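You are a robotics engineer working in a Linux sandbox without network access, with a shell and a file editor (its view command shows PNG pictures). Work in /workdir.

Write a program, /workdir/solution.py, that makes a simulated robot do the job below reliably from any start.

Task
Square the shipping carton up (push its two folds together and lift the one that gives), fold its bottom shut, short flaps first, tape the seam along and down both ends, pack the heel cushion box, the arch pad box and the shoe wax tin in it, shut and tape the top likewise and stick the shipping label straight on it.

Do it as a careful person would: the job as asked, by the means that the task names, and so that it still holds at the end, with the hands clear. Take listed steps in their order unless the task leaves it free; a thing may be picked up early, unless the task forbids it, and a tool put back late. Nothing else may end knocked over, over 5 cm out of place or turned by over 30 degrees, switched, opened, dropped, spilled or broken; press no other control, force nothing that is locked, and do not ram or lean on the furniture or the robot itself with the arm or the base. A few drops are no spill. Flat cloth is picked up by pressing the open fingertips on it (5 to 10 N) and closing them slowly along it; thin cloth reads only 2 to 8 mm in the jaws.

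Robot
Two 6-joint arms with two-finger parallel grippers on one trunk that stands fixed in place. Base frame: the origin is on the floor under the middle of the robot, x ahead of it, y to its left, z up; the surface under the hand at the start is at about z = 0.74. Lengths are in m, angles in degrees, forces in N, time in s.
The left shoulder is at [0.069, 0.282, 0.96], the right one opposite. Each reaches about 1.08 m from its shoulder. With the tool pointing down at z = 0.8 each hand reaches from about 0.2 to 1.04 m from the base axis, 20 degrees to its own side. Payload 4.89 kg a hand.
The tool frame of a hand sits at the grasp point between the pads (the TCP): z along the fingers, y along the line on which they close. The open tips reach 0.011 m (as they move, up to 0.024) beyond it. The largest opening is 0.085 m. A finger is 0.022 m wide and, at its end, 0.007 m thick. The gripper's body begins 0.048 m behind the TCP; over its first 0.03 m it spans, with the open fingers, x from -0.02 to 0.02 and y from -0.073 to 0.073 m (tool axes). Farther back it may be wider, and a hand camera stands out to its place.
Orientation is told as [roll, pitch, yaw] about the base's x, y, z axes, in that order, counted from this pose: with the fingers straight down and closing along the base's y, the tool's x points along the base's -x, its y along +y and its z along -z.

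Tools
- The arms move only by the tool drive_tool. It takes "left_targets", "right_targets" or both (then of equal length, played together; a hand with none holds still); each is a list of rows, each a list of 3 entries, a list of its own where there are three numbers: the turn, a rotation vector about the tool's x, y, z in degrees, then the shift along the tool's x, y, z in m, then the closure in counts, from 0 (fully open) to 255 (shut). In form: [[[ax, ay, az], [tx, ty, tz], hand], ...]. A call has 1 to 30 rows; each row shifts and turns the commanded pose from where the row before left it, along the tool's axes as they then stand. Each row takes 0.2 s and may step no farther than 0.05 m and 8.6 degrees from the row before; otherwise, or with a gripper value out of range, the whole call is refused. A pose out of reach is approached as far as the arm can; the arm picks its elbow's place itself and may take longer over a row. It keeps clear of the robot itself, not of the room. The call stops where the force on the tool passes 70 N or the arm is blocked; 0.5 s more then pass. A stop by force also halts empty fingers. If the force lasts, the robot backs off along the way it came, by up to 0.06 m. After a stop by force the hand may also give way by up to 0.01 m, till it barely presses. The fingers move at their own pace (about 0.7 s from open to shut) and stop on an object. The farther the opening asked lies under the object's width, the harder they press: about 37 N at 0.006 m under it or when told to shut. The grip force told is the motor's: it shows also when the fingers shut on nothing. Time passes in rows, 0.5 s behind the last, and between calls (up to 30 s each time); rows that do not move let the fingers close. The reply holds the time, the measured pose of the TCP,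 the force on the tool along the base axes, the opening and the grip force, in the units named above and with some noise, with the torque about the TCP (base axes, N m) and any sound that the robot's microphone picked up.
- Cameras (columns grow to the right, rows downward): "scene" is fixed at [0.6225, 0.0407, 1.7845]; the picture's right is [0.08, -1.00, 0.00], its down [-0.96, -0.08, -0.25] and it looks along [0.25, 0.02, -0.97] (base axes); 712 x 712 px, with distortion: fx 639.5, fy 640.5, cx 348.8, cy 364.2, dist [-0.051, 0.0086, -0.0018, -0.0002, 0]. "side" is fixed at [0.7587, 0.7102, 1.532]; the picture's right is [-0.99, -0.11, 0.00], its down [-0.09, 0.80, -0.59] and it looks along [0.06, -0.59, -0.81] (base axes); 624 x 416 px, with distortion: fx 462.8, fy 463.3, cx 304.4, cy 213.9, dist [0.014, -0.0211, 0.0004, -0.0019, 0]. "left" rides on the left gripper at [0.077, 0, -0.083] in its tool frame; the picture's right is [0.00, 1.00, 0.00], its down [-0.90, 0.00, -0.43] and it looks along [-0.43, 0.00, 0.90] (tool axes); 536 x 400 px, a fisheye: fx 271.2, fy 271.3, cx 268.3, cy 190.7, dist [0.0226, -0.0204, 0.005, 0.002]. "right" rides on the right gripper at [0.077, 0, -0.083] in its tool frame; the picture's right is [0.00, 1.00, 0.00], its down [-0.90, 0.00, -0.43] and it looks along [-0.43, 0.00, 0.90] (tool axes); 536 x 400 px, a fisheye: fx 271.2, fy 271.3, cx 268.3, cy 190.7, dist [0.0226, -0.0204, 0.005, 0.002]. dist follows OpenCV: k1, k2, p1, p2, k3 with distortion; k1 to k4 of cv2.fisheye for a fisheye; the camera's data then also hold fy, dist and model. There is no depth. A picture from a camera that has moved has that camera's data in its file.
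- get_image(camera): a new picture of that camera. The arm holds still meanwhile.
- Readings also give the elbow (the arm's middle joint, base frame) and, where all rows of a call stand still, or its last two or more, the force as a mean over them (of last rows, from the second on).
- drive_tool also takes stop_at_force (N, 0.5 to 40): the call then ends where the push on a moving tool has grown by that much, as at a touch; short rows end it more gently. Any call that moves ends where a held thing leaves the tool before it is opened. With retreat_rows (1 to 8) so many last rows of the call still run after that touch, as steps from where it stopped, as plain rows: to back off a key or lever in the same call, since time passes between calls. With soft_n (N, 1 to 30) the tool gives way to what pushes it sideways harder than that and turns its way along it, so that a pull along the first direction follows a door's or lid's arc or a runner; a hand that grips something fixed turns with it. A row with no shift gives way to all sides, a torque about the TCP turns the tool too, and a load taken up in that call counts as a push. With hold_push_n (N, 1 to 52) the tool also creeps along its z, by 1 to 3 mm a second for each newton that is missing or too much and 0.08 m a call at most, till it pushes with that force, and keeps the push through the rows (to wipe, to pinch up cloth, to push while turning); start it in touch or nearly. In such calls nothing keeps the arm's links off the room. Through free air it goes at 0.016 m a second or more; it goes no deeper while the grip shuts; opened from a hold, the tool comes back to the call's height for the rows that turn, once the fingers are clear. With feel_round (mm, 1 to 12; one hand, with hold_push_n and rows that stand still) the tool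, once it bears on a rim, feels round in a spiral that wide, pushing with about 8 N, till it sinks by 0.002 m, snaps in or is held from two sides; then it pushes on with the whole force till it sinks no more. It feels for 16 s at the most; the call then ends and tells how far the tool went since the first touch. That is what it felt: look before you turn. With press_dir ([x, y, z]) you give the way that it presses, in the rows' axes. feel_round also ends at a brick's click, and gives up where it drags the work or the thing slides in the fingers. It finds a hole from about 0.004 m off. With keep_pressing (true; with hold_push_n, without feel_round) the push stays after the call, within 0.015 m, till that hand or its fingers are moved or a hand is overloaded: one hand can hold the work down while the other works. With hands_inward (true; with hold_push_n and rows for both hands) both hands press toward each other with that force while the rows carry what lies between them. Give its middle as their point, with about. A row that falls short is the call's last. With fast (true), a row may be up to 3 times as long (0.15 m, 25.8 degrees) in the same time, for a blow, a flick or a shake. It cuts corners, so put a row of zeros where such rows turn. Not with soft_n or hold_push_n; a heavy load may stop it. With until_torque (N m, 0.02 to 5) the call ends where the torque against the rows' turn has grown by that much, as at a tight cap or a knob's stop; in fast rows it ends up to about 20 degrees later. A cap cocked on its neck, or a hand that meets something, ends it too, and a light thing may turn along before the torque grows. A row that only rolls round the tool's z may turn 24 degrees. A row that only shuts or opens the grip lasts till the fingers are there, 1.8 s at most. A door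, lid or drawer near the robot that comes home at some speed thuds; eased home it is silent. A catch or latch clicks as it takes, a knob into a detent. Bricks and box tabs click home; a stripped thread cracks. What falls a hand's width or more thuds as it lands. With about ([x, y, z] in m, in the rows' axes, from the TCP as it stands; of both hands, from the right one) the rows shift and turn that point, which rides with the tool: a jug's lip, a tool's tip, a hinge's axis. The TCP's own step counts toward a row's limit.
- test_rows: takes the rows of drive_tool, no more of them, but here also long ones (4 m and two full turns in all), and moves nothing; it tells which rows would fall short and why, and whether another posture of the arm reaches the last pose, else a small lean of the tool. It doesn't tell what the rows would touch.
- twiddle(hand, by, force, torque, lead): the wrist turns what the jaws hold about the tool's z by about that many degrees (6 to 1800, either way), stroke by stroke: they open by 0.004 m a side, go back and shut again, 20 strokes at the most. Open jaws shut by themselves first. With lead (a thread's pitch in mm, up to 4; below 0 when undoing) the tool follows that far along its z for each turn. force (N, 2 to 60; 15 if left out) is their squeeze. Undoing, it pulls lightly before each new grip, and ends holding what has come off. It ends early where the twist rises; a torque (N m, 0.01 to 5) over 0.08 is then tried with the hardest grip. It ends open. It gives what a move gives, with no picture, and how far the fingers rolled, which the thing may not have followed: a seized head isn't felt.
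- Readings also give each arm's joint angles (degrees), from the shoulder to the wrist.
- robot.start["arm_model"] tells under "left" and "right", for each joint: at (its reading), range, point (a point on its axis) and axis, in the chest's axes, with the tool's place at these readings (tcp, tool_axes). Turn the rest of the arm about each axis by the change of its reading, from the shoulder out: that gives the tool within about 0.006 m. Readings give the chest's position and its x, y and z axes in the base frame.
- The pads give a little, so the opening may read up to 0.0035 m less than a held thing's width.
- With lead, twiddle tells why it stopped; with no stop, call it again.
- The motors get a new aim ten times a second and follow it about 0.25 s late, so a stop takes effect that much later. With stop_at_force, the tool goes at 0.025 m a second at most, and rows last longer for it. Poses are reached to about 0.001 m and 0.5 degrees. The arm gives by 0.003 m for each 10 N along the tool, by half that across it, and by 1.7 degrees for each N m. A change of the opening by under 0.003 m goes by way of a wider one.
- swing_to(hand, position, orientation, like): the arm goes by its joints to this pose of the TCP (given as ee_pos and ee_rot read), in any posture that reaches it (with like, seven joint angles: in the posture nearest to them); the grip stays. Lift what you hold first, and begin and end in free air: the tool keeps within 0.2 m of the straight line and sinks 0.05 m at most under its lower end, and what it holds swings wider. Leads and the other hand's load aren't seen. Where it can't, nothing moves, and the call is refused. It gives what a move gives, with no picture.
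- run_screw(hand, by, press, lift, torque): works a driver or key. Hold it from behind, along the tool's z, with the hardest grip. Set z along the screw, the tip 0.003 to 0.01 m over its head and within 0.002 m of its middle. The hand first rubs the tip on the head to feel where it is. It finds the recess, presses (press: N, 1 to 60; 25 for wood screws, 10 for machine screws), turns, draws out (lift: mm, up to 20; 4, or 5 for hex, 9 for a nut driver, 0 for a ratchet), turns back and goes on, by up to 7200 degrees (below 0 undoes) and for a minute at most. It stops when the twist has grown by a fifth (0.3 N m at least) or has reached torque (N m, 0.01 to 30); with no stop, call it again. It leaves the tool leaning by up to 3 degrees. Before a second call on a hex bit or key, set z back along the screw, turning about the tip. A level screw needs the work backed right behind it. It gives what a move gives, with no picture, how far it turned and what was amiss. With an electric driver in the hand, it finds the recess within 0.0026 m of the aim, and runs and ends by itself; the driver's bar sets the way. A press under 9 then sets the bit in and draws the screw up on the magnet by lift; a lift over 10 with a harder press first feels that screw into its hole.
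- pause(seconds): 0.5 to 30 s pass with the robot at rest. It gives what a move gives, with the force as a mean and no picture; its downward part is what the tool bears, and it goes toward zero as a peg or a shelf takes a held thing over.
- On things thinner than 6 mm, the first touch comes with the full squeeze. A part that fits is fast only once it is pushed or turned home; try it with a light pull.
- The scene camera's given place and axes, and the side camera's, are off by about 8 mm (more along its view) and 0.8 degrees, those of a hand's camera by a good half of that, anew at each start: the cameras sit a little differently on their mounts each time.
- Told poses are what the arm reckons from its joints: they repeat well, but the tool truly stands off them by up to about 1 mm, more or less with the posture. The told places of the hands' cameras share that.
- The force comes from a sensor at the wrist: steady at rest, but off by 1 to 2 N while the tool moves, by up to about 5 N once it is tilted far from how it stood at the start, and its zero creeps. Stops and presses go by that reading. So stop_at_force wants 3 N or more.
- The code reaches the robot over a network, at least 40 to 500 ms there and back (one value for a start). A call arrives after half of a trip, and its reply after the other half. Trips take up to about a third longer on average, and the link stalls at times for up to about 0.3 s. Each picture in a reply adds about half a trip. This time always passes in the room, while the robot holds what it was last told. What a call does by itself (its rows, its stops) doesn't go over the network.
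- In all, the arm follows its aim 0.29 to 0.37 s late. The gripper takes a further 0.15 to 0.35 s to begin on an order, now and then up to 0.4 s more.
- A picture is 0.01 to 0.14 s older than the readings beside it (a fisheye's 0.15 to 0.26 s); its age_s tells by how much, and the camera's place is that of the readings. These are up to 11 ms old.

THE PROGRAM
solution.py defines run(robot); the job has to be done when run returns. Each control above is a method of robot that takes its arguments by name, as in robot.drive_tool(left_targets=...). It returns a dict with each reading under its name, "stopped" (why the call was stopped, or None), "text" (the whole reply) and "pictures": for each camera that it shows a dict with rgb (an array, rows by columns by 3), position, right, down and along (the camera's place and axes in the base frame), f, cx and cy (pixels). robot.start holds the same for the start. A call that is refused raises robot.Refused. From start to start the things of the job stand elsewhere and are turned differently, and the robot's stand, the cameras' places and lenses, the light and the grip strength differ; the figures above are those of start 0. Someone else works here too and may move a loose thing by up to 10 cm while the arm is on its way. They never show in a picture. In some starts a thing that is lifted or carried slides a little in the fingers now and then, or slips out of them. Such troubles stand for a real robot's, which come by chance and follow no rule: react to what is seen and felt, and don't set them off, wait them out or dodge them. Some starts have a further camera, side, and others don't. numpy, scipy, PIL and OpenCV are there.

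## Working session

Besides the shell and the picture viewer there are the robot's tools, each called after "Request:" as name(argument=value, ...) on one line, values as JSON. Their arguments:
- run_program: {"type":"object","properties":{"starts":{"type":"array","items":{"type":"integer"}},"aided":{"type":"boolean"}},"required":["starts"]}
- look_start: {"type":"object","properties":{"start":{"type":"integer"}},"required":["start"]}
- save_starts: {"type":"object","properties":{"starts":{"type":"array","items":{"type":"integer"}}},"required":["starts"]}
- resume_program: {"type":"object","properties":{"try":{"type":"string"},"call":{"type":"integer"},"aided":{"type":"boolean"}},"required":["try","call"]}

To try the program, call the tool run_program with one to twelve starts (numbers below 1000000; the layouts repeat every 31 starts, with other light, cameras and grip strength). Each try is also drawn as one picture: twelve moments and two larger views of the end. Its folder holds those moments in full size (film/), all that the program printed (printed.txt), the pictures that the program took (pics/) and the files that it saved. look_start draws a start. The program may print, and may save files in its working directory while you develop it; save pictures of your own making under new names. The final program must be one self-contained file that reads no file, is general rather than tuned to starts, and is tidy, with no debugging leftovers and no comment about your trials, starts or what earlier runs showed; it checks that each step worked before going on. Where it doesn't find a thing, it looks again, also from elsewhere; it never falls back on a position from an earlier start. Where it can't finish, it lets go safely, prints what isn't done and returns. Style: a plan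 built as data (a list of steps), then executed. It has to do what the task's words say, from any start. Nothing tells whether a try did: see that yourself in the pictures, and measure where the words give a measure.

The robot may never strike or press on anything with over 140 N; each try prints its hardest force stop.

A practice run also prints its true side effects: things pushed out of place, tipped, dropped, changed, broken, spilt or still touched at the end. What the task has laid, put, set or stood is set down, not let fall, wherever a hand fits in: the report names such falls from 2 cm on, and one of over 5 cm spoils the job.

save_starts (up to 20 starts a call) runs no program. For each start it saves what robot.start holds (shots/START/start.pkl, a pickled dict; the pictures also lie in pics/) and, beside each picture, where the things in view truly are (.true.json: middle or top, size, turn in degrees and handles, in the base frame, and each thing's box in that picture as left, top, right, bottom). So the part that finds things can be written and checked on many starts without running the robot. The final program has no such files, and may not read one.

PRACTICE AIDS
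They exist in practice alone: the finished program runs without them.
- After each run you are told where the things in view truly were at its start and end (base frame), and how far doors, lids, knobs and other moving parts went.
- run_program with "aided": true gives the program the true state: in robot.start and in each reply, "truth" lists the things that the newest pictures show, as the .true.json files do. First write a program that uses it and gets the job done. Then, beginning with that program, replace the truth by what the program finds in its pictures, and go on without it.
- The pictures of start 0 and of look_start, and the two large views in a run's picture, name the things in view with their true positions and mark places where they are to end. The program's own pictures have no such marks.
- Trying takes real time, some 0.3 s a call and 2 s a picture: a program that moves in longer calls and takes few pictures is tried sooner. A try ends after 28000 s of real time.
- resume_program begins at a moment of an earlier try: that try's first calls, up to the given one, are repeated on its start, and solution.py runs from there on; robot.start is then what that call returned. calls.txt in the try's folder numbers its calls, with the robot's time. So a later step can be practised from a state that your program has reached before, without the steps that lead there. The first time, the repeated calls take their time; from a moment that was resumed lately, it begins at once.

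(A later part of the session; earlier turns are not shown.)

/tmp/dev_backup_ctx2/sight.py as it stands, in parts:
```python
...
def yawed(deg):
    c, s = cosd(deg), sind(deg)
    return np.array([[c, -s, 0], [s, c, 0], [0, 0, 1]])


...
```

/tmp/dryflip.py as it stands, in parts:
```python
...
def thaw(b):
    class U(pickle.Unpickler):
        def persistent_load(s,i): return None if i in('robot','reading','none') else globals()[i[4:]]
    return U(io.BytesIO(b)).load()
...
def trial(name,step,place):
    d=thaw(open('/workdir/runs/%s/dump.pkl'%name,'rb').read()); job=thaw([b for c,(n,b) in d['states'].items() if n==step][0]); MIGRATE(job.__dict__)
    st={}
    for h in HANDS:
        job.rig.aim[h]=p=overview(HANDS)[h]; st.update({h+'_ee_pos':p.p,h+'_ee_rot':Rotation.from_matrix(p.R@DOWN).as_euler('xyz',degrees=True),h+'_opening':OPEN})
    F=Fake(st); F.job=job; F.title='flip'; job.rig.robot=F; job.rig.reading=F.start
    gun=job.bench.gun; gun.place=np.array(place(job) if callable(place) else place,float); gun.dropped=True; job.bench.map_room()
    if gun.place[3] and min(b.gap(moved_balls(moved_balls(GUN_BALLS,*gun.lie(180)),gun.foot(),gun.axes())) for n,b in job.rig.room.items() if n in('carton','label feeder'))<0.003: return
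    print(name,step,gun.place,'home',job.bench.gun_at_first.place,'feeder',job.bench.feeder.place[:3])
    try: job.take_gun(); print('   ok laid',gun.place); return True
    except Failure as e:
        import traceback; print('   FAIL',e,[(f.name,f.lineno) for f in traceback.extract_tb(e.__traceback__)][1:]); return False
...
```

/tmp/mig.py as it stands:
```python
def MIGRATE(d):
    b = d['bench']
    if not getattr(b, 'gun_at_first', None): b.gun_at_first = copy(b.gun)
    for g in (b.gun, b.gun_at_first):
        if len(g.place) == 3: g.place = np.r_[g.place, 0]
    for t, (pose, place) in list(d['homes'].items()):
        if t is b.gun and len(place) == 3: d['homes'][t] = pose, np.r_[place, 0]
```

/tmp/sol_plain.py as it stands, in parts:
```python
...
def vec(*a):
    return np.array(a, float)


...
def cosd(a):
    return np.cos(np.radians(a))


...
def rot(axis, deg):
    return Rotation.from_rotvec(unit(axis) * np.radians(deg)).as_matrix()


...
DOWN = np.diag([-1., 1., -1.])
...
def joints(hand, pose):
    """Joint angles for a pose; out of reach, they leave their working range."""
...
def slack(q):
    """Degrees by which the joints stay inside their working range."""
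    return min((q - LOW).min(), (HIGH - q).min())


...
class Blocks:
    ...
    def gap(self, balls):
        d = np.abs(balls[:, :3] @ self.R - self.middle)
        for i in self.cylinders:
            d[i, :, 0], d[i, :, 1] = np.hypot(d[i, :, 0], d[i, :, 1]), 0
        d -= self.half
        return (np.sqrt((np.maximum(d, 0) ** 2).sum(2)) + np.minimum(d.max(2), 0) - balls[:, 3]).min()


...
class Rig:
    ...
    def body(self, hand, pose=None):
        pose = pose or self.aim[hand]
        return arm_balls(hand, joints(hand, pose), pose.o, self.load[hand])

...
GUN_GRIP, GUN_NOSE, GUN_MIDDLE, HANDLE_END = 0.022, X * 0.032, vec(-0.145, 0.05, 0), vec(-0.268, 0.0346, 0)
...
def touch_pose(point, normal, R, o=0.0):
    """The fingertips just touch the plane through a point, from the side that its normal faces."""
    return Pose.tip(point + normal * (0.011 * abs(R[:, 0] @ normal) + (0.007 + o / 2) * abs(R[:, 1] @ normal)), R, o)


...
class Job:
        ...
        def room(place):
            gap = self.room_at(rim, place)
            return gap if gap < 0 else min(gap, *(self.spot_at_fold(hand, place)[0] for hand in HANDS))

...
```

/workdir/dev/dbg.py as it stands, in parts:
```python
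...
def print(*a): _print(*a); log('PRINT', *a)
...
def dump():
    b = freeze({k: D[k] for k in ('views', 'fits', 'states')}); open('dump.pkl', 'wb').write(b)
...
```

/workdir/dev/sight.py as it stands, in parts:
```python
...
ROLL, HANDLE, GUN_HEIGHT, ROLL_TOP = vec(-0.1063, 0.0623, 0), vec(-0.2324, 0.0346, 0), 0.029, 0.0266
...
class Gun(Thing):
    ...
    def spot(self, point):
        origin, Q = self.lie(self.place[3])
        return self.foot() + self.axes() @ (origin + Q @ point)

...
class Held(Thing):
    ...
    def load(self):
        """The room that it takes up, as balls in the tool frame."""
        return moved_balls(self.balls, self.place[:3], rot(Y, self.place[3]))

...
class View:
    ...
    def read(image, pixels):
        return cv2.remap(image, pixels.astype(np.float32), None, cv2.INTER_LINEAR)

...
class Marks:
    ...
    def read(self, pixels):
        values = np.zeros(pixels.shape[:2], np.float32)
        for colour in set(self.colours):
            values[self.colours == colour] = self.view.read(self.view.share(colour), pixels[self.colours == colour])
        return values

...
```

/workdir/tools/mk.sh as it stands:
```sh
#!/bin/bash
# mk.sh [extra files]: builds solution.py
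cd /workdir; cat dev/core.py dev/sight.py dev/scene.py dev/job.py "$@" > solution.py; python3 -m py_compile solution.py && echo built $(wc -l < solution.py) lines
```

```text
truly, at the end (base frame, m): shipping carton middle [0.793, 0.119, 0.792], turned -40.0 degrees; heel cushion box middle [0.727, 0.094, 0.765], turned 50.0 degrees; shipping carton inside top [0.734, 0.049, 0.748], turned -40.0 degrees; arch pad box middle [0.777, 0.043, 0.762], turned 50.0 degrees; shoe wax tin middle [0.671, 0.027, 0.76], turned 97.0 degrees; shipping label middle [0.713, 0.019, 0.846], turned -129.0 degrees; label feeder middle [0.723, -0.24, 0.777], turned -90.0 degrees; order board middle [0.803, 0.475, 0.744], turned 92.0 degrees; shipping carton left top flap middle [0.686, 0.091, 0.839], turned to 89.9 degrees (shut 90.0, open 0.0); shipping carton left wall middle [0.651, 0.119, 0.792], turned to 88.1 degrees (shut 90.0, open 0.0); red tape gun middle [0.887, -0.303, 0.769], turned 89.0 degrees; shipping carton front top flap middle [0.764, 0.084, 0.843], turned to 90.1 degrees (shut 90.0, open 0.0)
truly, parts that move: shipping carton back bottom flap turns from 90 (shut) to 0 (open) degrees: 0 at the start, 0 to 90.3 on the way, 90 at the end; shipping carton right bottom flap turns from 90 (shut) to 0 (open) degrees: -0 at the start, -0 to 122.9 on the way, 89.7 at the end; shipping carton back wall turns from 90 (shut) to 0 (open) degrees: 178 at the start, 48.9 to 178 on the way, 91.9 at the end; shipping carton front bottom flap turns from 90 (shut) to 0 (open) degrees: 0 at the start, 0 to 90.3 on the way, 90 at the end; shipping carton right wall turns from 90 (shut) to 0 (open) degrees: 2 at the start, 2 to 131.1 on the way, 88.1 at the end; shipping carton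 left bottom flap turns from 90 (shut) to 0 (open) degrees: 0 at the start, 0 to 115.8 on the way, 89.7 at the end; shipping carton left wall turns from 90 (shut) to 0 (open) degrees: 2 at the start, 2 to 131.1 on the way, 88.1 at the end; shipping carton back top flap turns from 90 (shut) to 0 (open) degrees: 0 at the start, -1.2 to 90.3 on the way, 90.1 at the end
Trouble while trying to tape the bottom: the tape gun has slipped out of the fingers.
The carton is packed, taped and labelled.

start 264: the program ran to its end; ended at 820 s after 382 calls; force stops 0; side effects: none; picture: runs/061_start264/film.png
truly, at the start (base frame, m): shipping carton middle [0.753, -0.009, 0.742], turned -63.0 degrees; heel cushion box middle [0.836, 0.24, 0.767], turned -36.0 degrees; shipping carton inside top [0.713, -0.029, 0.833], turned -63.0 degrees; arch pad box middle [0.883, 0.305, 0.764], turned -36.0 degrees; shoe wax tin middle [0.93, 0.368, 0.761], turned -36.0 degrees; shipping label middle [0.678, -0.394, 0.815], turned -74.0 degrees; shipping carton back bottom flap middle [0.748, -0.213, 0.752], turned to 0.0 degrees (shut 90.0, open 0.0); label feeder middle [0.692, -0.39, 0.777], turned -74.0 degrees; shipping carton right bottom flap middle [0.76, -0.229, 0.745], turned to -0.0 degrees (shut 90.0, open 0.0); shipping carton front bottom flap middle [0.667, -0.053, 0.742], turned to 0.0 degrees (shut 90.0, open 0.0); shipping carton left bottom flap middle [0.661, -0.033, 0.749], turned to 0.0 degrees (shut 90.0, open 0.0); shipping carton back wall middle [0.834, -0.17, 0.752], turned to 178.0 degrees (shut 90.0, open 0.0); shipping carton right wall middle [0.843, -0.188, 0.745], turned to 2.0 degrees (shut 90.0, open 0.0); shipping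 carton left wall middle [0.743, 0.009, 0.749], turned to 2.0 degrees (shut 90.0, open 0.0); order board middle [0.882, 0.303, 0.744], turned -36.0 degrees; shipping carton left top flap middle [0.826, 0.051, 0.749], turned to 0.0 degrees (shut 90.0, open 0.0)
truly, at the end (base frame, m): shipping carton middle [0.794, 0.036, 0.792], turned -39.0 degrees; heel cushion box middle [0.728, 0.01, 0.765], turned 52.0 degrees; shipping carton inside top [0.736, -0.036, 0.748], turned -39.0 degrees; arch pad box middle [0.779, -0.041, 0.762], turned 52.0 degrees; shoe wax tin middle [0.675, -0.06, 0.76], turned -46.0 degrees; shipping label middle [0.718, -0.069, 0.845], turned -129.0 degrees; label feeder middle [0.692, -0.39, 0.777], turned -74.0 degrees; red tape gun middle [0.872, -0.423, 0.769], turned 84.0 degrees; shipping carton back wall middle [0.683, -0.111, 0.792], turned to 91.6 degrees (shut 90.0, open 0.0); shipping carton back top flap middle [0.711, -0.075, 0.843], turned to 90.0 degrees (shut 90.0, open 0.0); order board middle [0.882, 0.303, 0.744], turned -36.0 degrees; shipping carton right top flap middle [0.789, -0.08, 0.839], turned to 89.9 degrees (shut 90.0, open 0.0)
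truly, parts that move: shipping carton back bottom flap turns from 90 (shut) to 0 (open) degrees: 0 at the start, 0 to 90.3 on the way, 90 at the end; shipping carton right bottom flap turns from 90 (shut) to 0 (open) degrees: -0 at the start, -0 to 127.5 on the way, 89.7 at the end; shipping carton front bottom flap turns from 90 (shut) to 0 (open) degrees: 0 at the start, 0 to 90.3 on the way, 90 at the end; shipping carton left bottom flap turns from 90 (shut) to 0 (open) degrees: 0 at the start, 0 to 113.9 on the way, 89.7 at the end; shipping carton back wall turns from 90 (shut) to 0 (open) degrees: 178 at the start, 48.8 to 178 on the way, 91.6 at the end; shipping carton right wall turns from 90 (shut) to 0 (open) degrees: 2 at the start, 2 to 131.2 on the way, 88.4 at the end; shipping carton left wall turns from 90 (shut) to 0 (open) degrees: 2 at the start, 2 to 131.2 on the way, 88.4 at the end; shipping carton left top flap turns from 90 (shut) to 0 (open) degrees: 0 at the start, 0 to 113.3 on the way, 89.9 at the end
The carton is packed, taped and labelled.

start 265: the program ran to its end; ended at 853 s after 423 calls; force stops 0; side effects: none; picture: runs/061_start265/film.png
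truly, at the start (base frame, m): shipping carton middle [0.794, 0.037, 0.742], turned -91.0 degrees; heel cushion box middle [0.742, 0.417, 0.767], turned -154.0 degrees; shipping carton inside top [0.749, 0.037, 0.833], turned -91.0 degrees; arch pad box middle [0.778, 0.345, 0.764], turned -154.0 degrees; shoe wax tin middle [0.813, 0.274, 0.761], turned -154.0 degrees; shipping label middle [0.726, -0.356, 0.815], turned -87.0 degrees; shipping carton back bottom flap middle [0.695, -0.142, 0.752], turned to 0.0 degrees (shut 90.0, open 0.0); order board middle [0.777, 0.347, 0.744], turned -154.0 degrees; label feeder middle [0.74, -0.355, 0.777], turned -87.0 degrees; shipping carton back wall middle [0.791, -0.143, 0.752], turned to 178.0 degrees (shut 90.0, open 0.0); shipping carton front bottom flap middle [0.697, 0.038, 0.742], turned to 0.0 degrees (shut 90.0, open 0.0); shipping carton left bottom flap middle [0.702, 0.058, 0.749], turned to 0.0 degrees (shut 90.0, open 0.0)
truly, at the end (base frame, m): shipping carton middle [0.794, 0.066, 0.792], turned -39.0 degrees; heel cushion box middle [0.729, 0.039, 0.765], turned -128.0 degrees; shipping carton inside top [0.737, -0.006, 0.748], turned -39.0 degrees; arch pad box middle [0.779, -0.012, 0.762], turned -128.0 degrees; shoe wax tin middle [0.674, -0.029, 0.76], turned -148.0 degrees; shipping label middle [0.715, -0.036, 0.846], turned -129.0 degrees; label feeder middle [0.74, -0.355, 0.777], turned -87.0 degrees; order board middle [0.777, 0.347, 0.744], turned -154.0 degrees; red tape gun middle [0.914, -0.391, 0.769], turned 90.0 degrees
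truly, parts that move: shipping carton back bottom flap turns from 90 (shut) to 0 (open) degrees: 0 at the start, 0 to 90.3 on the way, 90 at the end; shipping carton back wall turns from 90 (shut) to 0 (open) degrees: 178 at the start, 48.4 to 178 on the way, 90.8 at the end; shipping carton front bottom flap turns from 90 (shut) to 0 (open) degrees: 0 at the start, 0 to 90.3 on the way, 90 at the end; shipping carton left bottom flap turns from 90 (shut) to 0 (open) degrees: 0 at the start, 0 to 115.6 on the way, 89.7 at the end; shipping carton left wall turns from 90 (shut) to 0 (open) degrees: 2 at the start, 2 to 131.6 on the way, 89.2 at the end; shipping carton left top flap turns from 90 (shut) to 0 (open) degrees: 0 at the start, 0 to 114.1 on the way, 89.9 at the end; shipping carton front top flap turns from 90 (shut) to 0 (open) degrees: 0 at the start, -1.1 to 90.3 on the way, 90.1 at the end; shipping carton back top flap turns from 90 (shut) to 0 (open) degrees: 0 at the start, -1.5 to 90.3 on the way, 90.1 at the end
Trouble while trying to tape the bottom: the tape gun has slipped out of the fingers.
Trouble while trying to tape the top: the tape gun has slipped out of the fingers.
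The carton is packed, taped and labelled.
```

```bash
cd /workdir; for s in 257 260 263 265; do echo "=== $s"; grep -v SYNC runs/061_start$s/log.txt | grep -B8 -A12 -m2 "FAILURE.*\(slipped\|held thing\)" | cut -c1-210 | grep -v "^PRINT"; done
```

```text
=== 257
124 251.2 seize:1604[3] |r 900 -476 770 F0.8 -2.2 -0.3 o54.9
125 253.4 seize:1606/gr[1] |r 900 -476 770 F-0.5 -0.2 0.0 o22.1
126 255.2 take:1622[4] |r 890 -476 840 F1.0 0.0 -4.7 o22.1 T-0.23 0.09 0.03 g23
   HELD#21 tape gun 2.2 0.5 0.9 -1.4 share 1.00 firm 5 seen 19
129 258.5 tape:1788/tr/ap[5] |l 684 -18 1057 F0.5 -0.1 0.2 o85.3
   loc#22 carton 733.2 -57.9 51.2 88.2 87.0 47.7 90.0 | sh 0.83 fm 84 n 356 fits 1 cpu 0.1
133 263.5 tape:1790[9] |l 683 -18 952 F0.7 -1.1 16.1 o67.1
134 269.8 tape:1794/tr[24] |r 898 -191 1058 F2.2 -0.5 -0.7 o0.0 T0.09 -0.03 0.43 g17 STOP in row 24 (right hand): the held thing left the tool
FAILURE a move was stopped in row 24 (right hand): the held thing left the tool [('tape', 1794), ('travel', 384), ('play', 312), ('require', 2181), ('require', 26)]
136 273.2 free_hands:1975[4] |l 672 -8 1010 F-0.1 -0.8 0.6 o65.5
137 277.1 recover:1989/tr/fi[11] |l 826 23 1044 F0.0 -0.6 0.5 o85.3 |r 866 -285 1047 F1.2 -0.2 -0.5 o85.3
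   loc#23 tape gun 1054.0 -124.1 101.7 0.0 | sh 0.95 fm 39 n 188 fits 8 cpu 1.6
   loc#24 carton 730.3 -54.7 50.5 89.2 86.8 52.7 90.0 | sh 0.86 fm 110 n 457 fits 4 cpu 1.0
142 284.3 recover:1989/tr/fi[6] |l 676 95 1149 F0.5 -0.4 0.7 o85.3 |r 716 -213 1149 F0.6 0.0 -1.3 o85.3
   loc#25 carton 730.5 -54.6 50.5 89.6 87.1 52.7 90.0 | sh 0.87 fm 152 n 605 fits 4 cpu 1.0
== step 8 tape the bottom after call 146 rss 330
FAILURE there is no room for the arms [('tape', 1787), ('take_gun', 1748), ('draw_gun_out', 1707), ('slide_gun', 1688), ('choose', 2184), ('choose', 367), ('require', 2181), ('require', 26)]
148 292.1 recover:1989/tr/fi[11] |l 572 -68 1149 F-0.4 -0.1 0.6 o85.3 |r 784 -204 1148 F0.4 0.1 -0.8 o85.3
   loc#26 carton 730.3 -54.1 50.8 88.9 86.8 52.8 90.0 | sh 0.84 fm 136 n 611 fits 4 cpu 1.0
=== 260
306 625.4 fold_long_flaps:1583[4] |l 789 68 945 F-0.8 -0.2 0.5 o50.4 |r 675 -67 945 F1.1 1.0 0.4 o50.0
307 629.5 fold_long_flaps:1585/tr/fi[14] |l 595 80 1061 F2.5 0.1 -0.8 o85.3 |r 641 -130 1061 F0.8 0.4 0.7 o85.3
   loc#48 carton 732.7 0.9 50.2 88.8 87.6 49.6 270.0 | sh 0.91 fm 153 n 571 fits 4 cpu 0.7
== step 19 tape the top after call 311 rss 333
312 637.2 seize:1602/tr/ap[20] |r 936 -472 848 F0.8 0.7 0.5 o55.1
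316 643.2 seize:1604[3] |r 938 -449 768 F1.6 -0.6 0.3 o55.1
317 644.8 seize:1606/gr[1] |r 938 -448 770 F2.9 -0.5 3.5 o22.0
318 646.5 take:1622[4] |r 928 -449 839 F0.6 -0.5 0.0 o0.0 T0.08 0.09 -0.04 g17
FAILURE the tape gun has slipped out of the fingers [('tape', 1787), ('take_gun', 1749), ('take', 1623), ('check_hold', 1644), ('see_hold', 1634), ('feel_hold', 1629), ('require', 2181), ('require', 26)]
322 653.2 recover:1989/tr/fi[16] |r 757 -440 1047 F1.0 0.4 0.3 o85.3
   loc#50 tape gun 987.9 -292.5 90.3 0.0 | sh 0.85 fm 35 n 139 fits 2 cpu 0.1
326 658.4 recover:1989/tr/fi[11] |l 678 151 1062 F1.5 -0.2 0.4 o85.3 |r 719 -157 1061 F0.9 0.3 0.5 o85.3
   loc#51 carton 732.5 0.4 49.7 88.4 111.6 51.5 270.0 | sh 0.92 fm 144 n 550 fits 4 cpu 0.6
== step 19 tape the top after call 330 rss 333
331 664.4 slide_gun:1690/tr/ap[13] |r 926 -400 883 F0.6 0.0 0.0 o60.5
335 669.8 slide_gun:1691[2] |r 927 -399 813 F1.1 -0.2 1.3 o60.5 STOP in row 2 (right hand): the force on the tool changed
336 671.0 slide_gun:1693[2] |r 928 -400 813 F-2.9 0.4 7.1 o60.8
337 672.8 slide_gun:1694[3] |r 906 -400 813 F4.7 0.7 6.0 o60.8
338 673.9 slide_gun:1695[2] |r 906 -400 889 F0.3 0.3 -0.4 o60.5
339 676.4 slide_gun:1696/tr/fi[7] |r 784 -457 1047 F0.9 0.3 0.7 o85.3
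=== 263
101 200.8 fold_long_flaps:1585/tr/fi[14] |l 590 130 1148 F-0.2 0.0 0.4 o84.7 |r 635 -79 1149 F0.6 0.7 0.4 o84.7
   loc#17 carton 728.5 52.3 49.7 88.0 87.6 50.4 90.0 | sh 0.85 fm 171 n 631 fits 4 cpu 0.9
== step 8 tape the bottom after call 105 rss 326
106 208.6 seize:1602/tr/ap[20] |r 905 -356 847 F0.2 0.7 -0.1 o54.9
   loc#18 tape gun 940.6 -164.2 89.6 0.0 | sh 0.86 fm 18 n 110 fits 1 cpu 0.1
110 214.2 seize:1604[3] |r 904 -337 769 F0.9 -0.9 -0.4 o54.9
111 215.7 seize:1606/gr[1] |r 904 -337 770 F0.5 -0.9 2.9 o22.0
112 217.2 take:1622[4] |r 894 -337 839 F0.4 0.4 -0.3 o0.0 T-0.05 0.04 0.01 g24
FAILURE the tape gun has slipped out of the fingers [('tape', 1787), ('take_gun', 1749), ('take', 1623), ('check_hold', 1644), ('see_hold', 1634), ('feel_hold', 1629), ('require', 2181), ('require', 26)]
116 225.3 recover:1989/tr/fi[23] |l 735 -193 1048 F-0.3 0.3 0.6 o84.7 |r 858 -432 1047 F0.6 0.9 -0.2 o85.1
   loc#19 tape gun 937.6 -160.5 89.6 0.0 | sh 0.92 fm 40 n 201 fits 2 cpu 0.1
121 230.6 recover:1989/tr/fi[11] |l 674 202 1150 F0.3 0.3 0.6 o84.7 |r 714 -107 1149 F1.1 0.5 -0.1 o85.1
   loc#20 carton 728.3 52.3 49.4 89.3 87.4 50.0 90.0 | sh 0.82 fm 134 n 592 fits 4 cpu 0.9
== step 8 tape the bottom after call 125 rss 330
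126 239.4 seize:1602/tr/ap[25] |r 901 -357 848 F0.3 0.5 -0.1 o55.3
   loc#21 tape gun 937.8 -164.3 89.0 0.0 | sh 0.88 fm 19 n 110 fits 1 cpu 0.1
130 245.0 seize:1604[3] |r 899 -337 769 F0.6 -1.5 0.6 o55.3
131 246.7 seize:1606/gr[1] |r 900 -337 770 F0.7 0.9 1.5 o22.0
132 248.4 take:1622[4] |r 890 -337 839 F0.4 0.4 -3.9 o22.0 T-0.30 -0.07 0.01 g30
   HELD#22 tape gun 1.3 0.5 0.1 -0.8 share 1.00 firm 6 seen 20
=== 265
115 237.6 fold_long_flaps:1585/tr/fi[14] |l 589 78 1149 F0.2 0.1 0.2 o84.7 |r 636 -130 1150 F0.2 -0.8 0.0 o85.1
   loc#19 carton 727.0 -0.1 49.9 88.9 90.0 50.4 90.0 | sh 0.86 fm 227 n 689 fits 4 cpu 1.0
== step 8 tape the bottom after call 119 rss 329
120 246.4 seize:1602/tr/ap[21] |r 931 -443 847 F0.4 0.7 0.7 o55.3
   loc#20 tape gun 964.6 -250.8 90.8 0.0 | sh 0.92 fm 25 n 109 fits 1 cpu 0.2
124 252.5 seize:1604[3] |r 932 -424 769 F0.3 -0.3 -0.2 o55.3
125 254.7 seize:1606/gr[1] |r 932 -424 770 F1.3 0.2 1.8 o22.0
126 256.2 take:1622[4] |r 922 -424 839 F0.8 0.7 -0.5 o0.0 T-0.07 0.11 0.02 g25
FAILURE the tape gun has slipped out of the fingers [('tape', 1787), ('take_gun', 1749), ('take', 1623), ('check_hold', 1644), ('see_hold', 1634), ('feel_hold', 1629), ('require', 2181), ('require', 26)]
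130 264.4 recover:1989/tr/fi[23] |r 886 -520 1047 F0.9 0.1 -0.2 o85.1
   loc#21 tape gun 963.6 -249.4 90.4 0.0 | sh 0.90 fm 31 n 145 fits 2 cpu 0.1
134 270.1 recover:1989/tr/fi[11] |l 672 149 1149 F0.9 0.4 0.6 o84.7 |r 714 -158 1149 F0.9 0.2 0.7 o85.1
   loc#22 carton 726.2 0.2 49.4 90.0 90.6 50.3 90.0 | sh 0.85 fm 199 n 663 fits 4 cpu 1.0
   loc#23 label fee 723.0 -338.8 2.4 83.4 | sh 1.00 fm 9 n 55 fits 4 cpu 0.5
== step 8 tape the bottom after call 138 rss 333
139 280.3 seize:1602/tr/ap[24] |r 930 -445 848 F0.6 0.2 0.8 o55.3
   loc#24 tape gun 965.1 -252.6 89.7 0.0 | sh 0.92 fm 25 n 108 fits 1 cpu 0.1
143 286.3 seize:1604[3] |r 929 -426 768 F1.2 -0.2 -0.1 o55.3
144 288.0 seize:1606/gr[1] |r 929 -426 769 F0.1 -0.9 3.1 o22.0
145 289.6 take:1622[4] |r 919 -426 838 F0.9 -0.1 -4.6 o22.0 T-0.22 0.05 0.02 g31
--
320 644.6 fold_long_flaps:1583[4] |l 790 65 945 F0.2 0.3 0.2 o50.4 |r 677 -71 945 F0.5 -0.3 -0.3 o50.0
321 648.8 fold_long_flaps:1585/tr/fi[14] |l 595 76 1061 F0.4 0.6 -0.4 o85.1 |r 643 -134 1061 F0.4 -0.1 0.6 o85.1
   loc#52 carton 734.2 -2.8 50.1 89.3 104.7 49.6 270.0 | sh 0.92 fm 171 n 574 fits 4 cpu 0.7
== step 19 tape the top after call 325 rss 333
326 656.7 seize:1602/tr/ap[21] |r 932 -448 848 F0.4 0.6 0.2 o55.3
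330 662.6 seize:1604[3] |r 931 -424 770 F0.8 0.4 1.0 o55.3
331 664.0 seize:1606/gr[1] |r 931 -424 770 F0.9 0.6 1.7 o22.0
332 665.5 take:1622[4] |r 921 -424 839 F0.8 0.8 -0.5 o0.0 T-0.11 0.10 0.04 g24
FAILURE the tape gun has slipped out of the fingers [('tape', 1787), ('take_gun', 1749), ('take', 1623), ('check_hold', 1644), ('see_hold', 1634), ('feel_hold', 1629), ('require', 2181), ('require', 26)]
336 673.6 recover:1989/tr/fi[23] |r 886 -519 1046 F2.1 -0.3 0.5 o84.7
   loc#54 tape gun 961.1 -246.1 91.5 0.0 | sh 0.92 fm 31 n 145 fits 2 cpu 0.1
340 678.6 recover:1989/tr/fi[11] |l 678 146 1062 F0.6 0.8 -0.2 o85.1 |r 720 -161 1061 F1.4 0.6 0.6 o84.7
   loc#55 carton 734.0 -2.6 49.6 88.7 128.7 50.1 270.0 | sh 0.91 fm 163 n 554 fits 5 cpu 0.7
   loc#56 label fee 723.9 -343.2 2.6 81.4 | sh 1.00 fm 7 n 58 fits 1 cpu 0.0
== step 19 tape the top after call 344 rss 333
345 687.3 seize:1602/tr/ap[24] |r 931 -443 848 F0.8 0.4 0.2 o54.9
   loc#57 tape gun 963.0 -249.5 90.8 0.0 | sh 0.88 fm 23 n 109 fits 1 cpu 0.0
349 693.2 seize:1604[3] |r 930 -423 769 F1.0 0.0 0.6 o54.9
350 694.8 seize:1606/gr[1] |r 930 -423 770 F0.7 -0.3 1.4 o22.0
351 696.3 take:1622[4] |r 921 -423 838 F1.3 0.5 -4.2 o22.0 T-0.31 0.11 0.03 g31
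```

View /workdir/runs/061_start257/film.png

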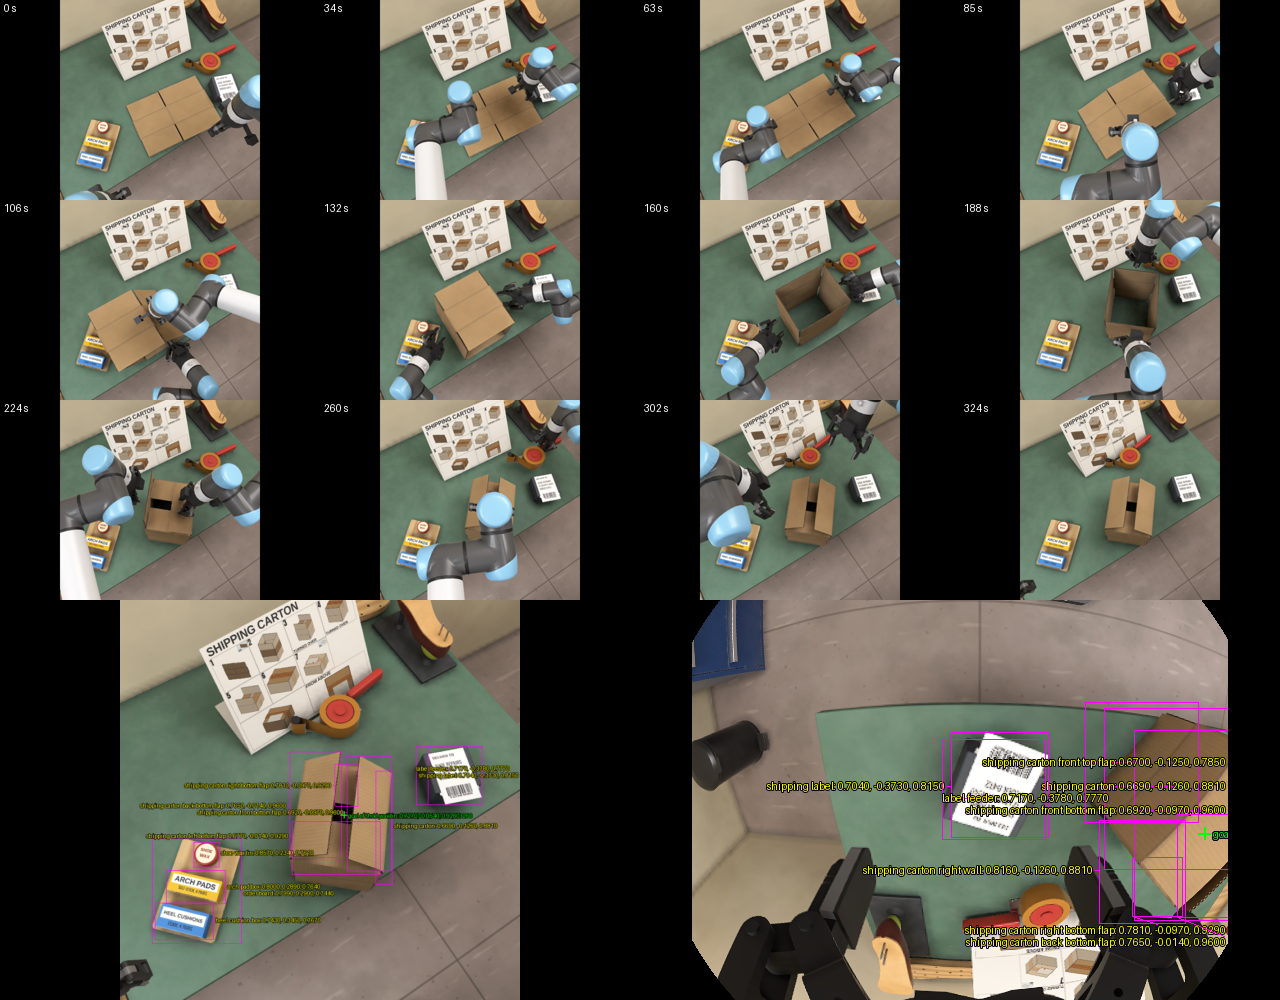

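```bash
cd /workdir; tools/mk.sh; cat > /tmp/q.py <<'EOF'
exec(open('/tmp/dryflip.py').read().split("if __name__=='__main__'")[0])
d=thaw(open('/workdir/runs/061_start257/dump.pkl','rb').read()); job=thaw(d['states'][146][1])
rig,gun=job.rig,job.bench.gun
print(gun.place,job.bench.gun_at_first.place,gun.spot(ROLL),gun.spot(HANDLE), rig.room['back'].middle, rig.room['back'].half)
for lean in (0,-15,-30,-45):
  for turn in (0,30,330,180):
    R=yawed(turn)@rot(Y,lean)@DOWN
    for h in (0.07,0):
        p=touch_pose(gun.spot(ROLL)+Z*(ROLL_TOP+h),Z,R,0.06); b=rig.body('right',p)
        print(lean,turn,h,int(slack(joints('right',p))),{n:round(k.gap(b),3) for n,k in rig.room.items() if k.gap(b)<0.03})
EOF
python3 /tmp/q.py; grep -n "^def block" -A12 dev/sight.py; grep -o "carton leaflet[^;]*" runs/*/log.txt | head -2; python3 - <<'EOF'
import json,glob
for s in sorted(glob.glob('/workdir/shots/*'),key=lambda s:int(s.split('/')[-1]))[:31]:
    out={}
    for f in glob.glob(s+'/pics/*.true.json'):
        j=json.load(open(f))
        for t in (j if isinstance(j,list) else j.get('things',[])):
            if 'leaflet' in t['name'] or 'gun' in t['name']: out[t['name']]=(t.get('middle'),t.get('size'),t.get('turn',t.get('turn_deg')))
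    print(s[-3:],out)
EOF
```

```text
built 2060 lines
[  1.054  -0.124 101.702   0.   ] [ 0.944 -0.301 87.142  0.   ] [ 1.015 -0.241  0.769] [ 1.067 -0.359  0.769] [[[ 1.22  -0.824  0.9  ]]

 [[ 1.35   0.     0.9  ]]] [[[0.2  1.   0.16]]

 [[0.2  1.5  0.16]]]
0 0 0.07 -13 {'back': np.float64(0.023)}
0 0 0 -13 {'tape gun': np.float64(-0.003), 'back': np.float64(0.011)}
0 30 0.07 -13 {'back': np.float64(0.022)}
0 30 0 -13 {'tape gun': np.float64(-0.004), 'back': np.float64(0.011)}
0 330 0.07 -13 {'back': np.float64(0.022)}
0 330 0 -13 {'tape gun': np.float64(-0.004), 'back': np.float64(0.011)}
0 180 0.07 -13 {'back': np.float64(-0.043)}
0 180 0 -13 {'tape gun': np.float64(-0.003), 'back': np.float64(-0.053)}
-15 0 0.07 2 {'back': np.float64(-0.004)}
-15 0 0 9 {'tape gun': np.float64(0.001), 'back': np.float64(-0.004)}
-15 30 0.07 0 {'back': np.float64(-0.024)}
-15 30 0 7 {'tape gun': np.float64(0.001), 'back': np.float64(-0.024)}
-15 330 0.07 -13 {'back': np.float64(-0.016)}
-15 330 0 -9 {'tape gun': np.float64(0.001), 'back': np.float64(-0.024)}
-15 180 0.07 -13 {'back': np.float64(0.001)}
-15 180 0 -13 {'back': np.float64(-0.008)}
-30 0 0.07 33 {'back': np.float64(-0.003)}
-30 0 0 34 {'carton': np.float64(0.021), 'tape gun': np.float64(0.001), 'back': np.float64(-0.003)}
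-30 30 0.07 32 {'back': np.float64(-0.019)}
-30 30 0 33 {'tape gun': np.float64(0.001), 'back': np.float64(-0.019)}
-30 330 0.07 21 {'back': np.float64(-0.019)}
-30 330 0 23 {'carton': np.float64(-0.011), 'tape gun': np.float64(0.001), 'back': np.float64(-0.019)}
-30 180 0.07 -13 {'back': np.float64(0.026)}
-30 180 0 -13 {'tape gun': np.float64(0.02), 'back': np.float64(0.016)}
-45 0 0.07 45 {'carton': np.float64(0.02), 'back': np.float64(-0.001)}
-45 0 0 39 {'carton': np.float64(0.002), 'tape gun': np.float64(0.001), 'back': np.float64(-0.001)}
-45 30 0.07 45 {'back': np.float64(-0.017)}
-45 30 0 40 {'tape gun': np.float64(0.001), 'back': np.float64(-0.017)}
-45 330 0.07 33 {'carton': np.float64(-0.02), 'back': np.float64(-0.017)}
-45 330 0 33 {'carton': np.float64(-0.046), 'tape gun': np.float64(0.001), 'back': np.float64(-0.017)}
-45 180 0.07 -13 {'carton': np.float64(0.007)}
-45 180 0 -13 {'carton': np.float64(0.012), 'label feeder': np.float64(0.023), 'back': np.float64(0.025)}
19:def block(centre, size, R=EYE, form=SQUARE):
20-    return centre + (form * size) @ R.T
21-
22-
23-def placed(parts, origin, R):
24-    return [part._replace(corners=origin + part.corners @ R.T) for part in parts]
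25-
26-
27-def all_corners(parts):
28-    return np.vstack([part.corners.reshape(-1, 3) for part in parts])
29-
30-
31-def carton_parts(shear, bottom, top):
s/0 {'red tape gun': (None, [0.307, 0.125, 0.058], None)}
s/1 {}
s/2 {}
s/3 {}
s/4 {}
s/5 {}
s/6 {}
s/7 {'red tape gun': (None, [0.307, 0.125, 0.058], None)}
s/8 {}
s/9 {'red tape gun': (None, [0.307, 0.125, 0.058], None)}
/10 {}
/11 {}
/12 {}
/13 {}
/14 {'red tape gun': (None, [0.307, 0.125, 0.058], None)}
/15 {}
/16 {}
/17 {}
/18 {}
/19 {'red tape gun': (None, [0.307, 0.125, 0.058], None)}
/20 {}
/21 {}
/22 {}
/23 {}
/24 {}
/25 {}
/26 {}
/27 {'red tape gun': (None, [0.307, 0.125, 0.058], None)}
/28 {}
/29 {}
/30 {}
```

```bash
cd /workdir; grep -n "\.back\b\|back_of_bench\|'back'" dev/*.py | grep -v "^dev/e\|^dev/dbg_old\|\.back(" ; cat > /tmp/dryflip3.py <<'EOF'
exec(open('/tmp/dryflip.py').read().split("if __name__=='__main__'")[0])
rng=np.random.default_rng(int(args[0])); rolled=int(args[1]); names=[n for n in sorted(os.listdir('/workdir/runs')) if n[:3] in('055','056') and n!='055_start189']
res=[]
while len(res)<int(args[2]):
    def place(job):
        c=job.bench.carton.place; m=vec(rng.uniform(0.84,1.06),c[1]+rng.uniform(-0.4,-0.05)); yaw=rng.uniform(-180,180)
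        p=np.r_[m-yawed(yaw)[:2]@(GUN_MIDDLE*(1,cosd(rolled),1)),yaw,rolled]
        g=copy(job.bench.gun); g.place=p
        return p if max(g.spot(s)[0] for s in (np.zeros(3),HANDLE_END,ROLL))<1.1 else place(job)
    r=trial(rng.choice(names),rng.choice([8,19]),place)
    if r is not None: res.append(r)
print('ok',sum(res),'of',len(res))
EOF
sed -i 's/    if gun.place\[3\] and min(b.gap(moved_balls(moved_balls(GUN_BALLS,\*gun.lie(180))/    if min(b.gap(moved_balls(moved_balls(GUN_BALLS,*gun.lie(gun.place[3]))/' /tmp/dryflip.py
(timeout 280 python3 /tmp/dryflip3.py 1 0 40 > /tmp/f1.txt 2>&1 & timeout 280 python3 /tmp/dryflip3.py 2 180 40 > /tmp/f2.txt 2>&1; wait); for f in /tmp/f1.txt /tmp/f2.txt; do tail -n1 $f; grep -h FAIL $f | cut -c1-170 | sort | uniq -c; done
```

```text
dev/dbg.py:52:        fl = [np.mean([(g('%s %s flap' % (s, end)) or {'now': np.nan})['now'] for s in ss]) for ss in (('left', 'right'), ('front', 'back'))] if th.is_standing() else [0, 0]
dev/job.py:498:        ignore = [gun.name, 'bench', 'back']
dev/job.py:757:            if rig.room_gap(rig.body(hand), ['back']) < 0.02:
dev/job.py:839:            number, setbacks = number - step.back * (not setbacks), failures[number]
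dev/scene.py:24:def back_of_bench(x, y):
dev/scene.py:45:        self.back = back_of_bench(1.02, 1.0)
dev/scene.py:46:        rig.room = {'bench': UNSEEN_THINGS, 'back': self.back}
dev/scene.py:50:        self.rig.room.update(bench=BENCH, back=self.back)
dev/scene.py:184:        self.back = back_of_bench(max(1.02, self.gun.place[0] + 0.07), carton.place[1] + 0.27)
ok 34 of 40
      2    FAIL there is no room for the arms [('take_gun', 1748), ('draw_gun_out', 1707), ('slide', 15), ('slide_gun', 1688), ('choose', 82), ('choose', 367), ('require', 26)]
      4    FAIL there is no room for the arms [('take_gun', 1749), ('take', 75), ('take', 1618), ('seize', 10), ('seize', 1599), ('choose', 82), ('choose', 367), ('require', 26)]
ok 18 of 40
      9    FAIL there is no room for the arms [('take_gun', 1747), ('turn_gun_over', 1728), ('slide', 15), ('slide_gun', 1688), ('choose', 82), ('choose', 367), ('require', 26)]
      9    FAIL there is no room for the arms [('take_gun', 1747), ('turn_gun_over', 1729), ('choose', 82), ('choose', 367), ('require', 26)]
      2    FAIL there is no room for the arms [('take_gun', 1747), ('turn_gun_over', 1732), ('choose', 82), ('choose', 367), ('require', 26)]
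      2    FAIL there is no room for the arms [('take_gun', 1749), ('take', 75), ('take', 1618), ('seize', 10), ('seize', 1599), ('choose', 82), ('choose', 367), ('require', 26)]
```

```bash
cd /workdir; grep -n "def is_near" -A4 dev/sight.py; grep -n "class Thing" -A45 dev/sight.py | head -70; grep -n "gun_at_first\|slide_gun\|draw_gun" dev/*.py tools/dry2.py /tmp/mig.py | cut -c1-150; cat /tmp/mig.py
```

```text
70:    def is_near(self, place, distance, angle):
71-        return np.linalg.norm(self.place[:2] - place[:2]) < distance and abs(wrap(self.place[2] - place[2])) < angle
72-
73-    def spreads(self, rigid):
74-        """How far each part of its place is free to change in a fit; a rigid fit doesn't let it bend."""
48:class Thing:
49-    """Something on the bench: place is x, y, yaw and whatever else its shape depends on."""
50-    spread, grain, least_share = (0.05, 0.05, 30), 0.008, 0.6
51-    turns = np.arange(-90, 90, 12)
52-
53-    def __init__(self, name, *place):
54-        self.name, self.place = name, np.array(place or (0, 0, 0), float)
55-        self.elsewhere, self.dropped = [], False
56-
57-    def foot(self):
58-        return vec(self.place[0], self.place[1], TABLE)
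59-
60-    def middle(self):
61-        return all_corners(self.parts()).mean(0)
62-
63-    def axes(self):
64-        return yawed(self.place[2])
65-
66-    def parts(self, place=None):
67-        place = self.place if place is None else place
68-        return placed(self.shape(*place[3:]), vec(place[0], place[1], TABLE), yawed(place[2]))
69-
70-    def is_near(self, place, distance, angle):
71-        return np.linalg.norm(self.place[:2] - place[:2]) < distance and abs(wrap(self.place[2] - place[2])) < angle
72-
73-    def spreads(self, rigid):
74-        """How far each part of its place is free to change in a fit; a rigid fit doesn't let it bend."""
75-        return self.spread
76-
77-    def other_shapes(self):
78-        """Its place with each other shape that it might have."""
79-        return []
80-
81-    def headings(self, place):
82-        """A place with each turn at which it is worth searching for."""
83-        return [np.r_[place[:2], place[2] + turn, place[3:]] for turn in self.turns]
84-
85-    def postures(self, place):
86-        """A place with each posture in which it may have come to rest there."""
87-        return [place]
88-
89-    def shape_in_hand(self):
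90-        return self.shape(*self.place[3:])
91-
92-    def sidestep(self):
93-        """How the open fingers, once they are down beside it, move to where they grip it."""
dev/job.py:465:    def slide_gun(self, shift, twist):
dev/job.py:485:    def draw_gun_out(self):
dev/job.py:487:        gun, first = self.bench.gun, self.bench.gun_at_first
dev/job.py:493:            self.slide_gun(np.clip(too_far(ROLL) + 0.005, 0, 0.06), np.clip(wrap(first.place[2] - gun.place[2]), -45, 45))
dev/job.py:497:        rig, bench, gun, first = self.rig, self.bench, self.bench.gun, self.bench.gun_at_first
dev/job.py:514:            self.slide_gun(0.04, 0)
dev/job.py:534:        self.draw_gun_out()
dev/scene.py:44:        self.gun_at_first, self.surveyed, self.side = None, False, 0
dev/scene.py:185:        self.gun_at_first, self.surveyed = copy(self.gun), True
tools/dry2.py:55:    b.things.append(b.carton); b.back=back_of_bench(max(1.02,b.gun.place[0]+0.07),b.carton.place[1]+0.27); b.map_room(); b.surveyed=T
/tmp/mig.py:3:    if not getattr(b, 'gun_at_first', None): b.gun_at_first = copy(b.gun)
/tmp/mig.py:4:    for g in (b.gun, b.gun_at_first):
def MIGRATE(d):
    b = d['bench']
    if not getattr(b, 'gun_at_first', None): b.gun_at_first = copy(b.gun)
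    for g in (b.gun, b.gun_at_first):
        if len(g.place) == 3: g.place = np.r_[g.place, 0]
    for t, (pose, place) in list(d['homes'].items()):
        if t is b.gun and len(place) == 3: d['homes'][t] = pose, np.r_[place, 0]
```

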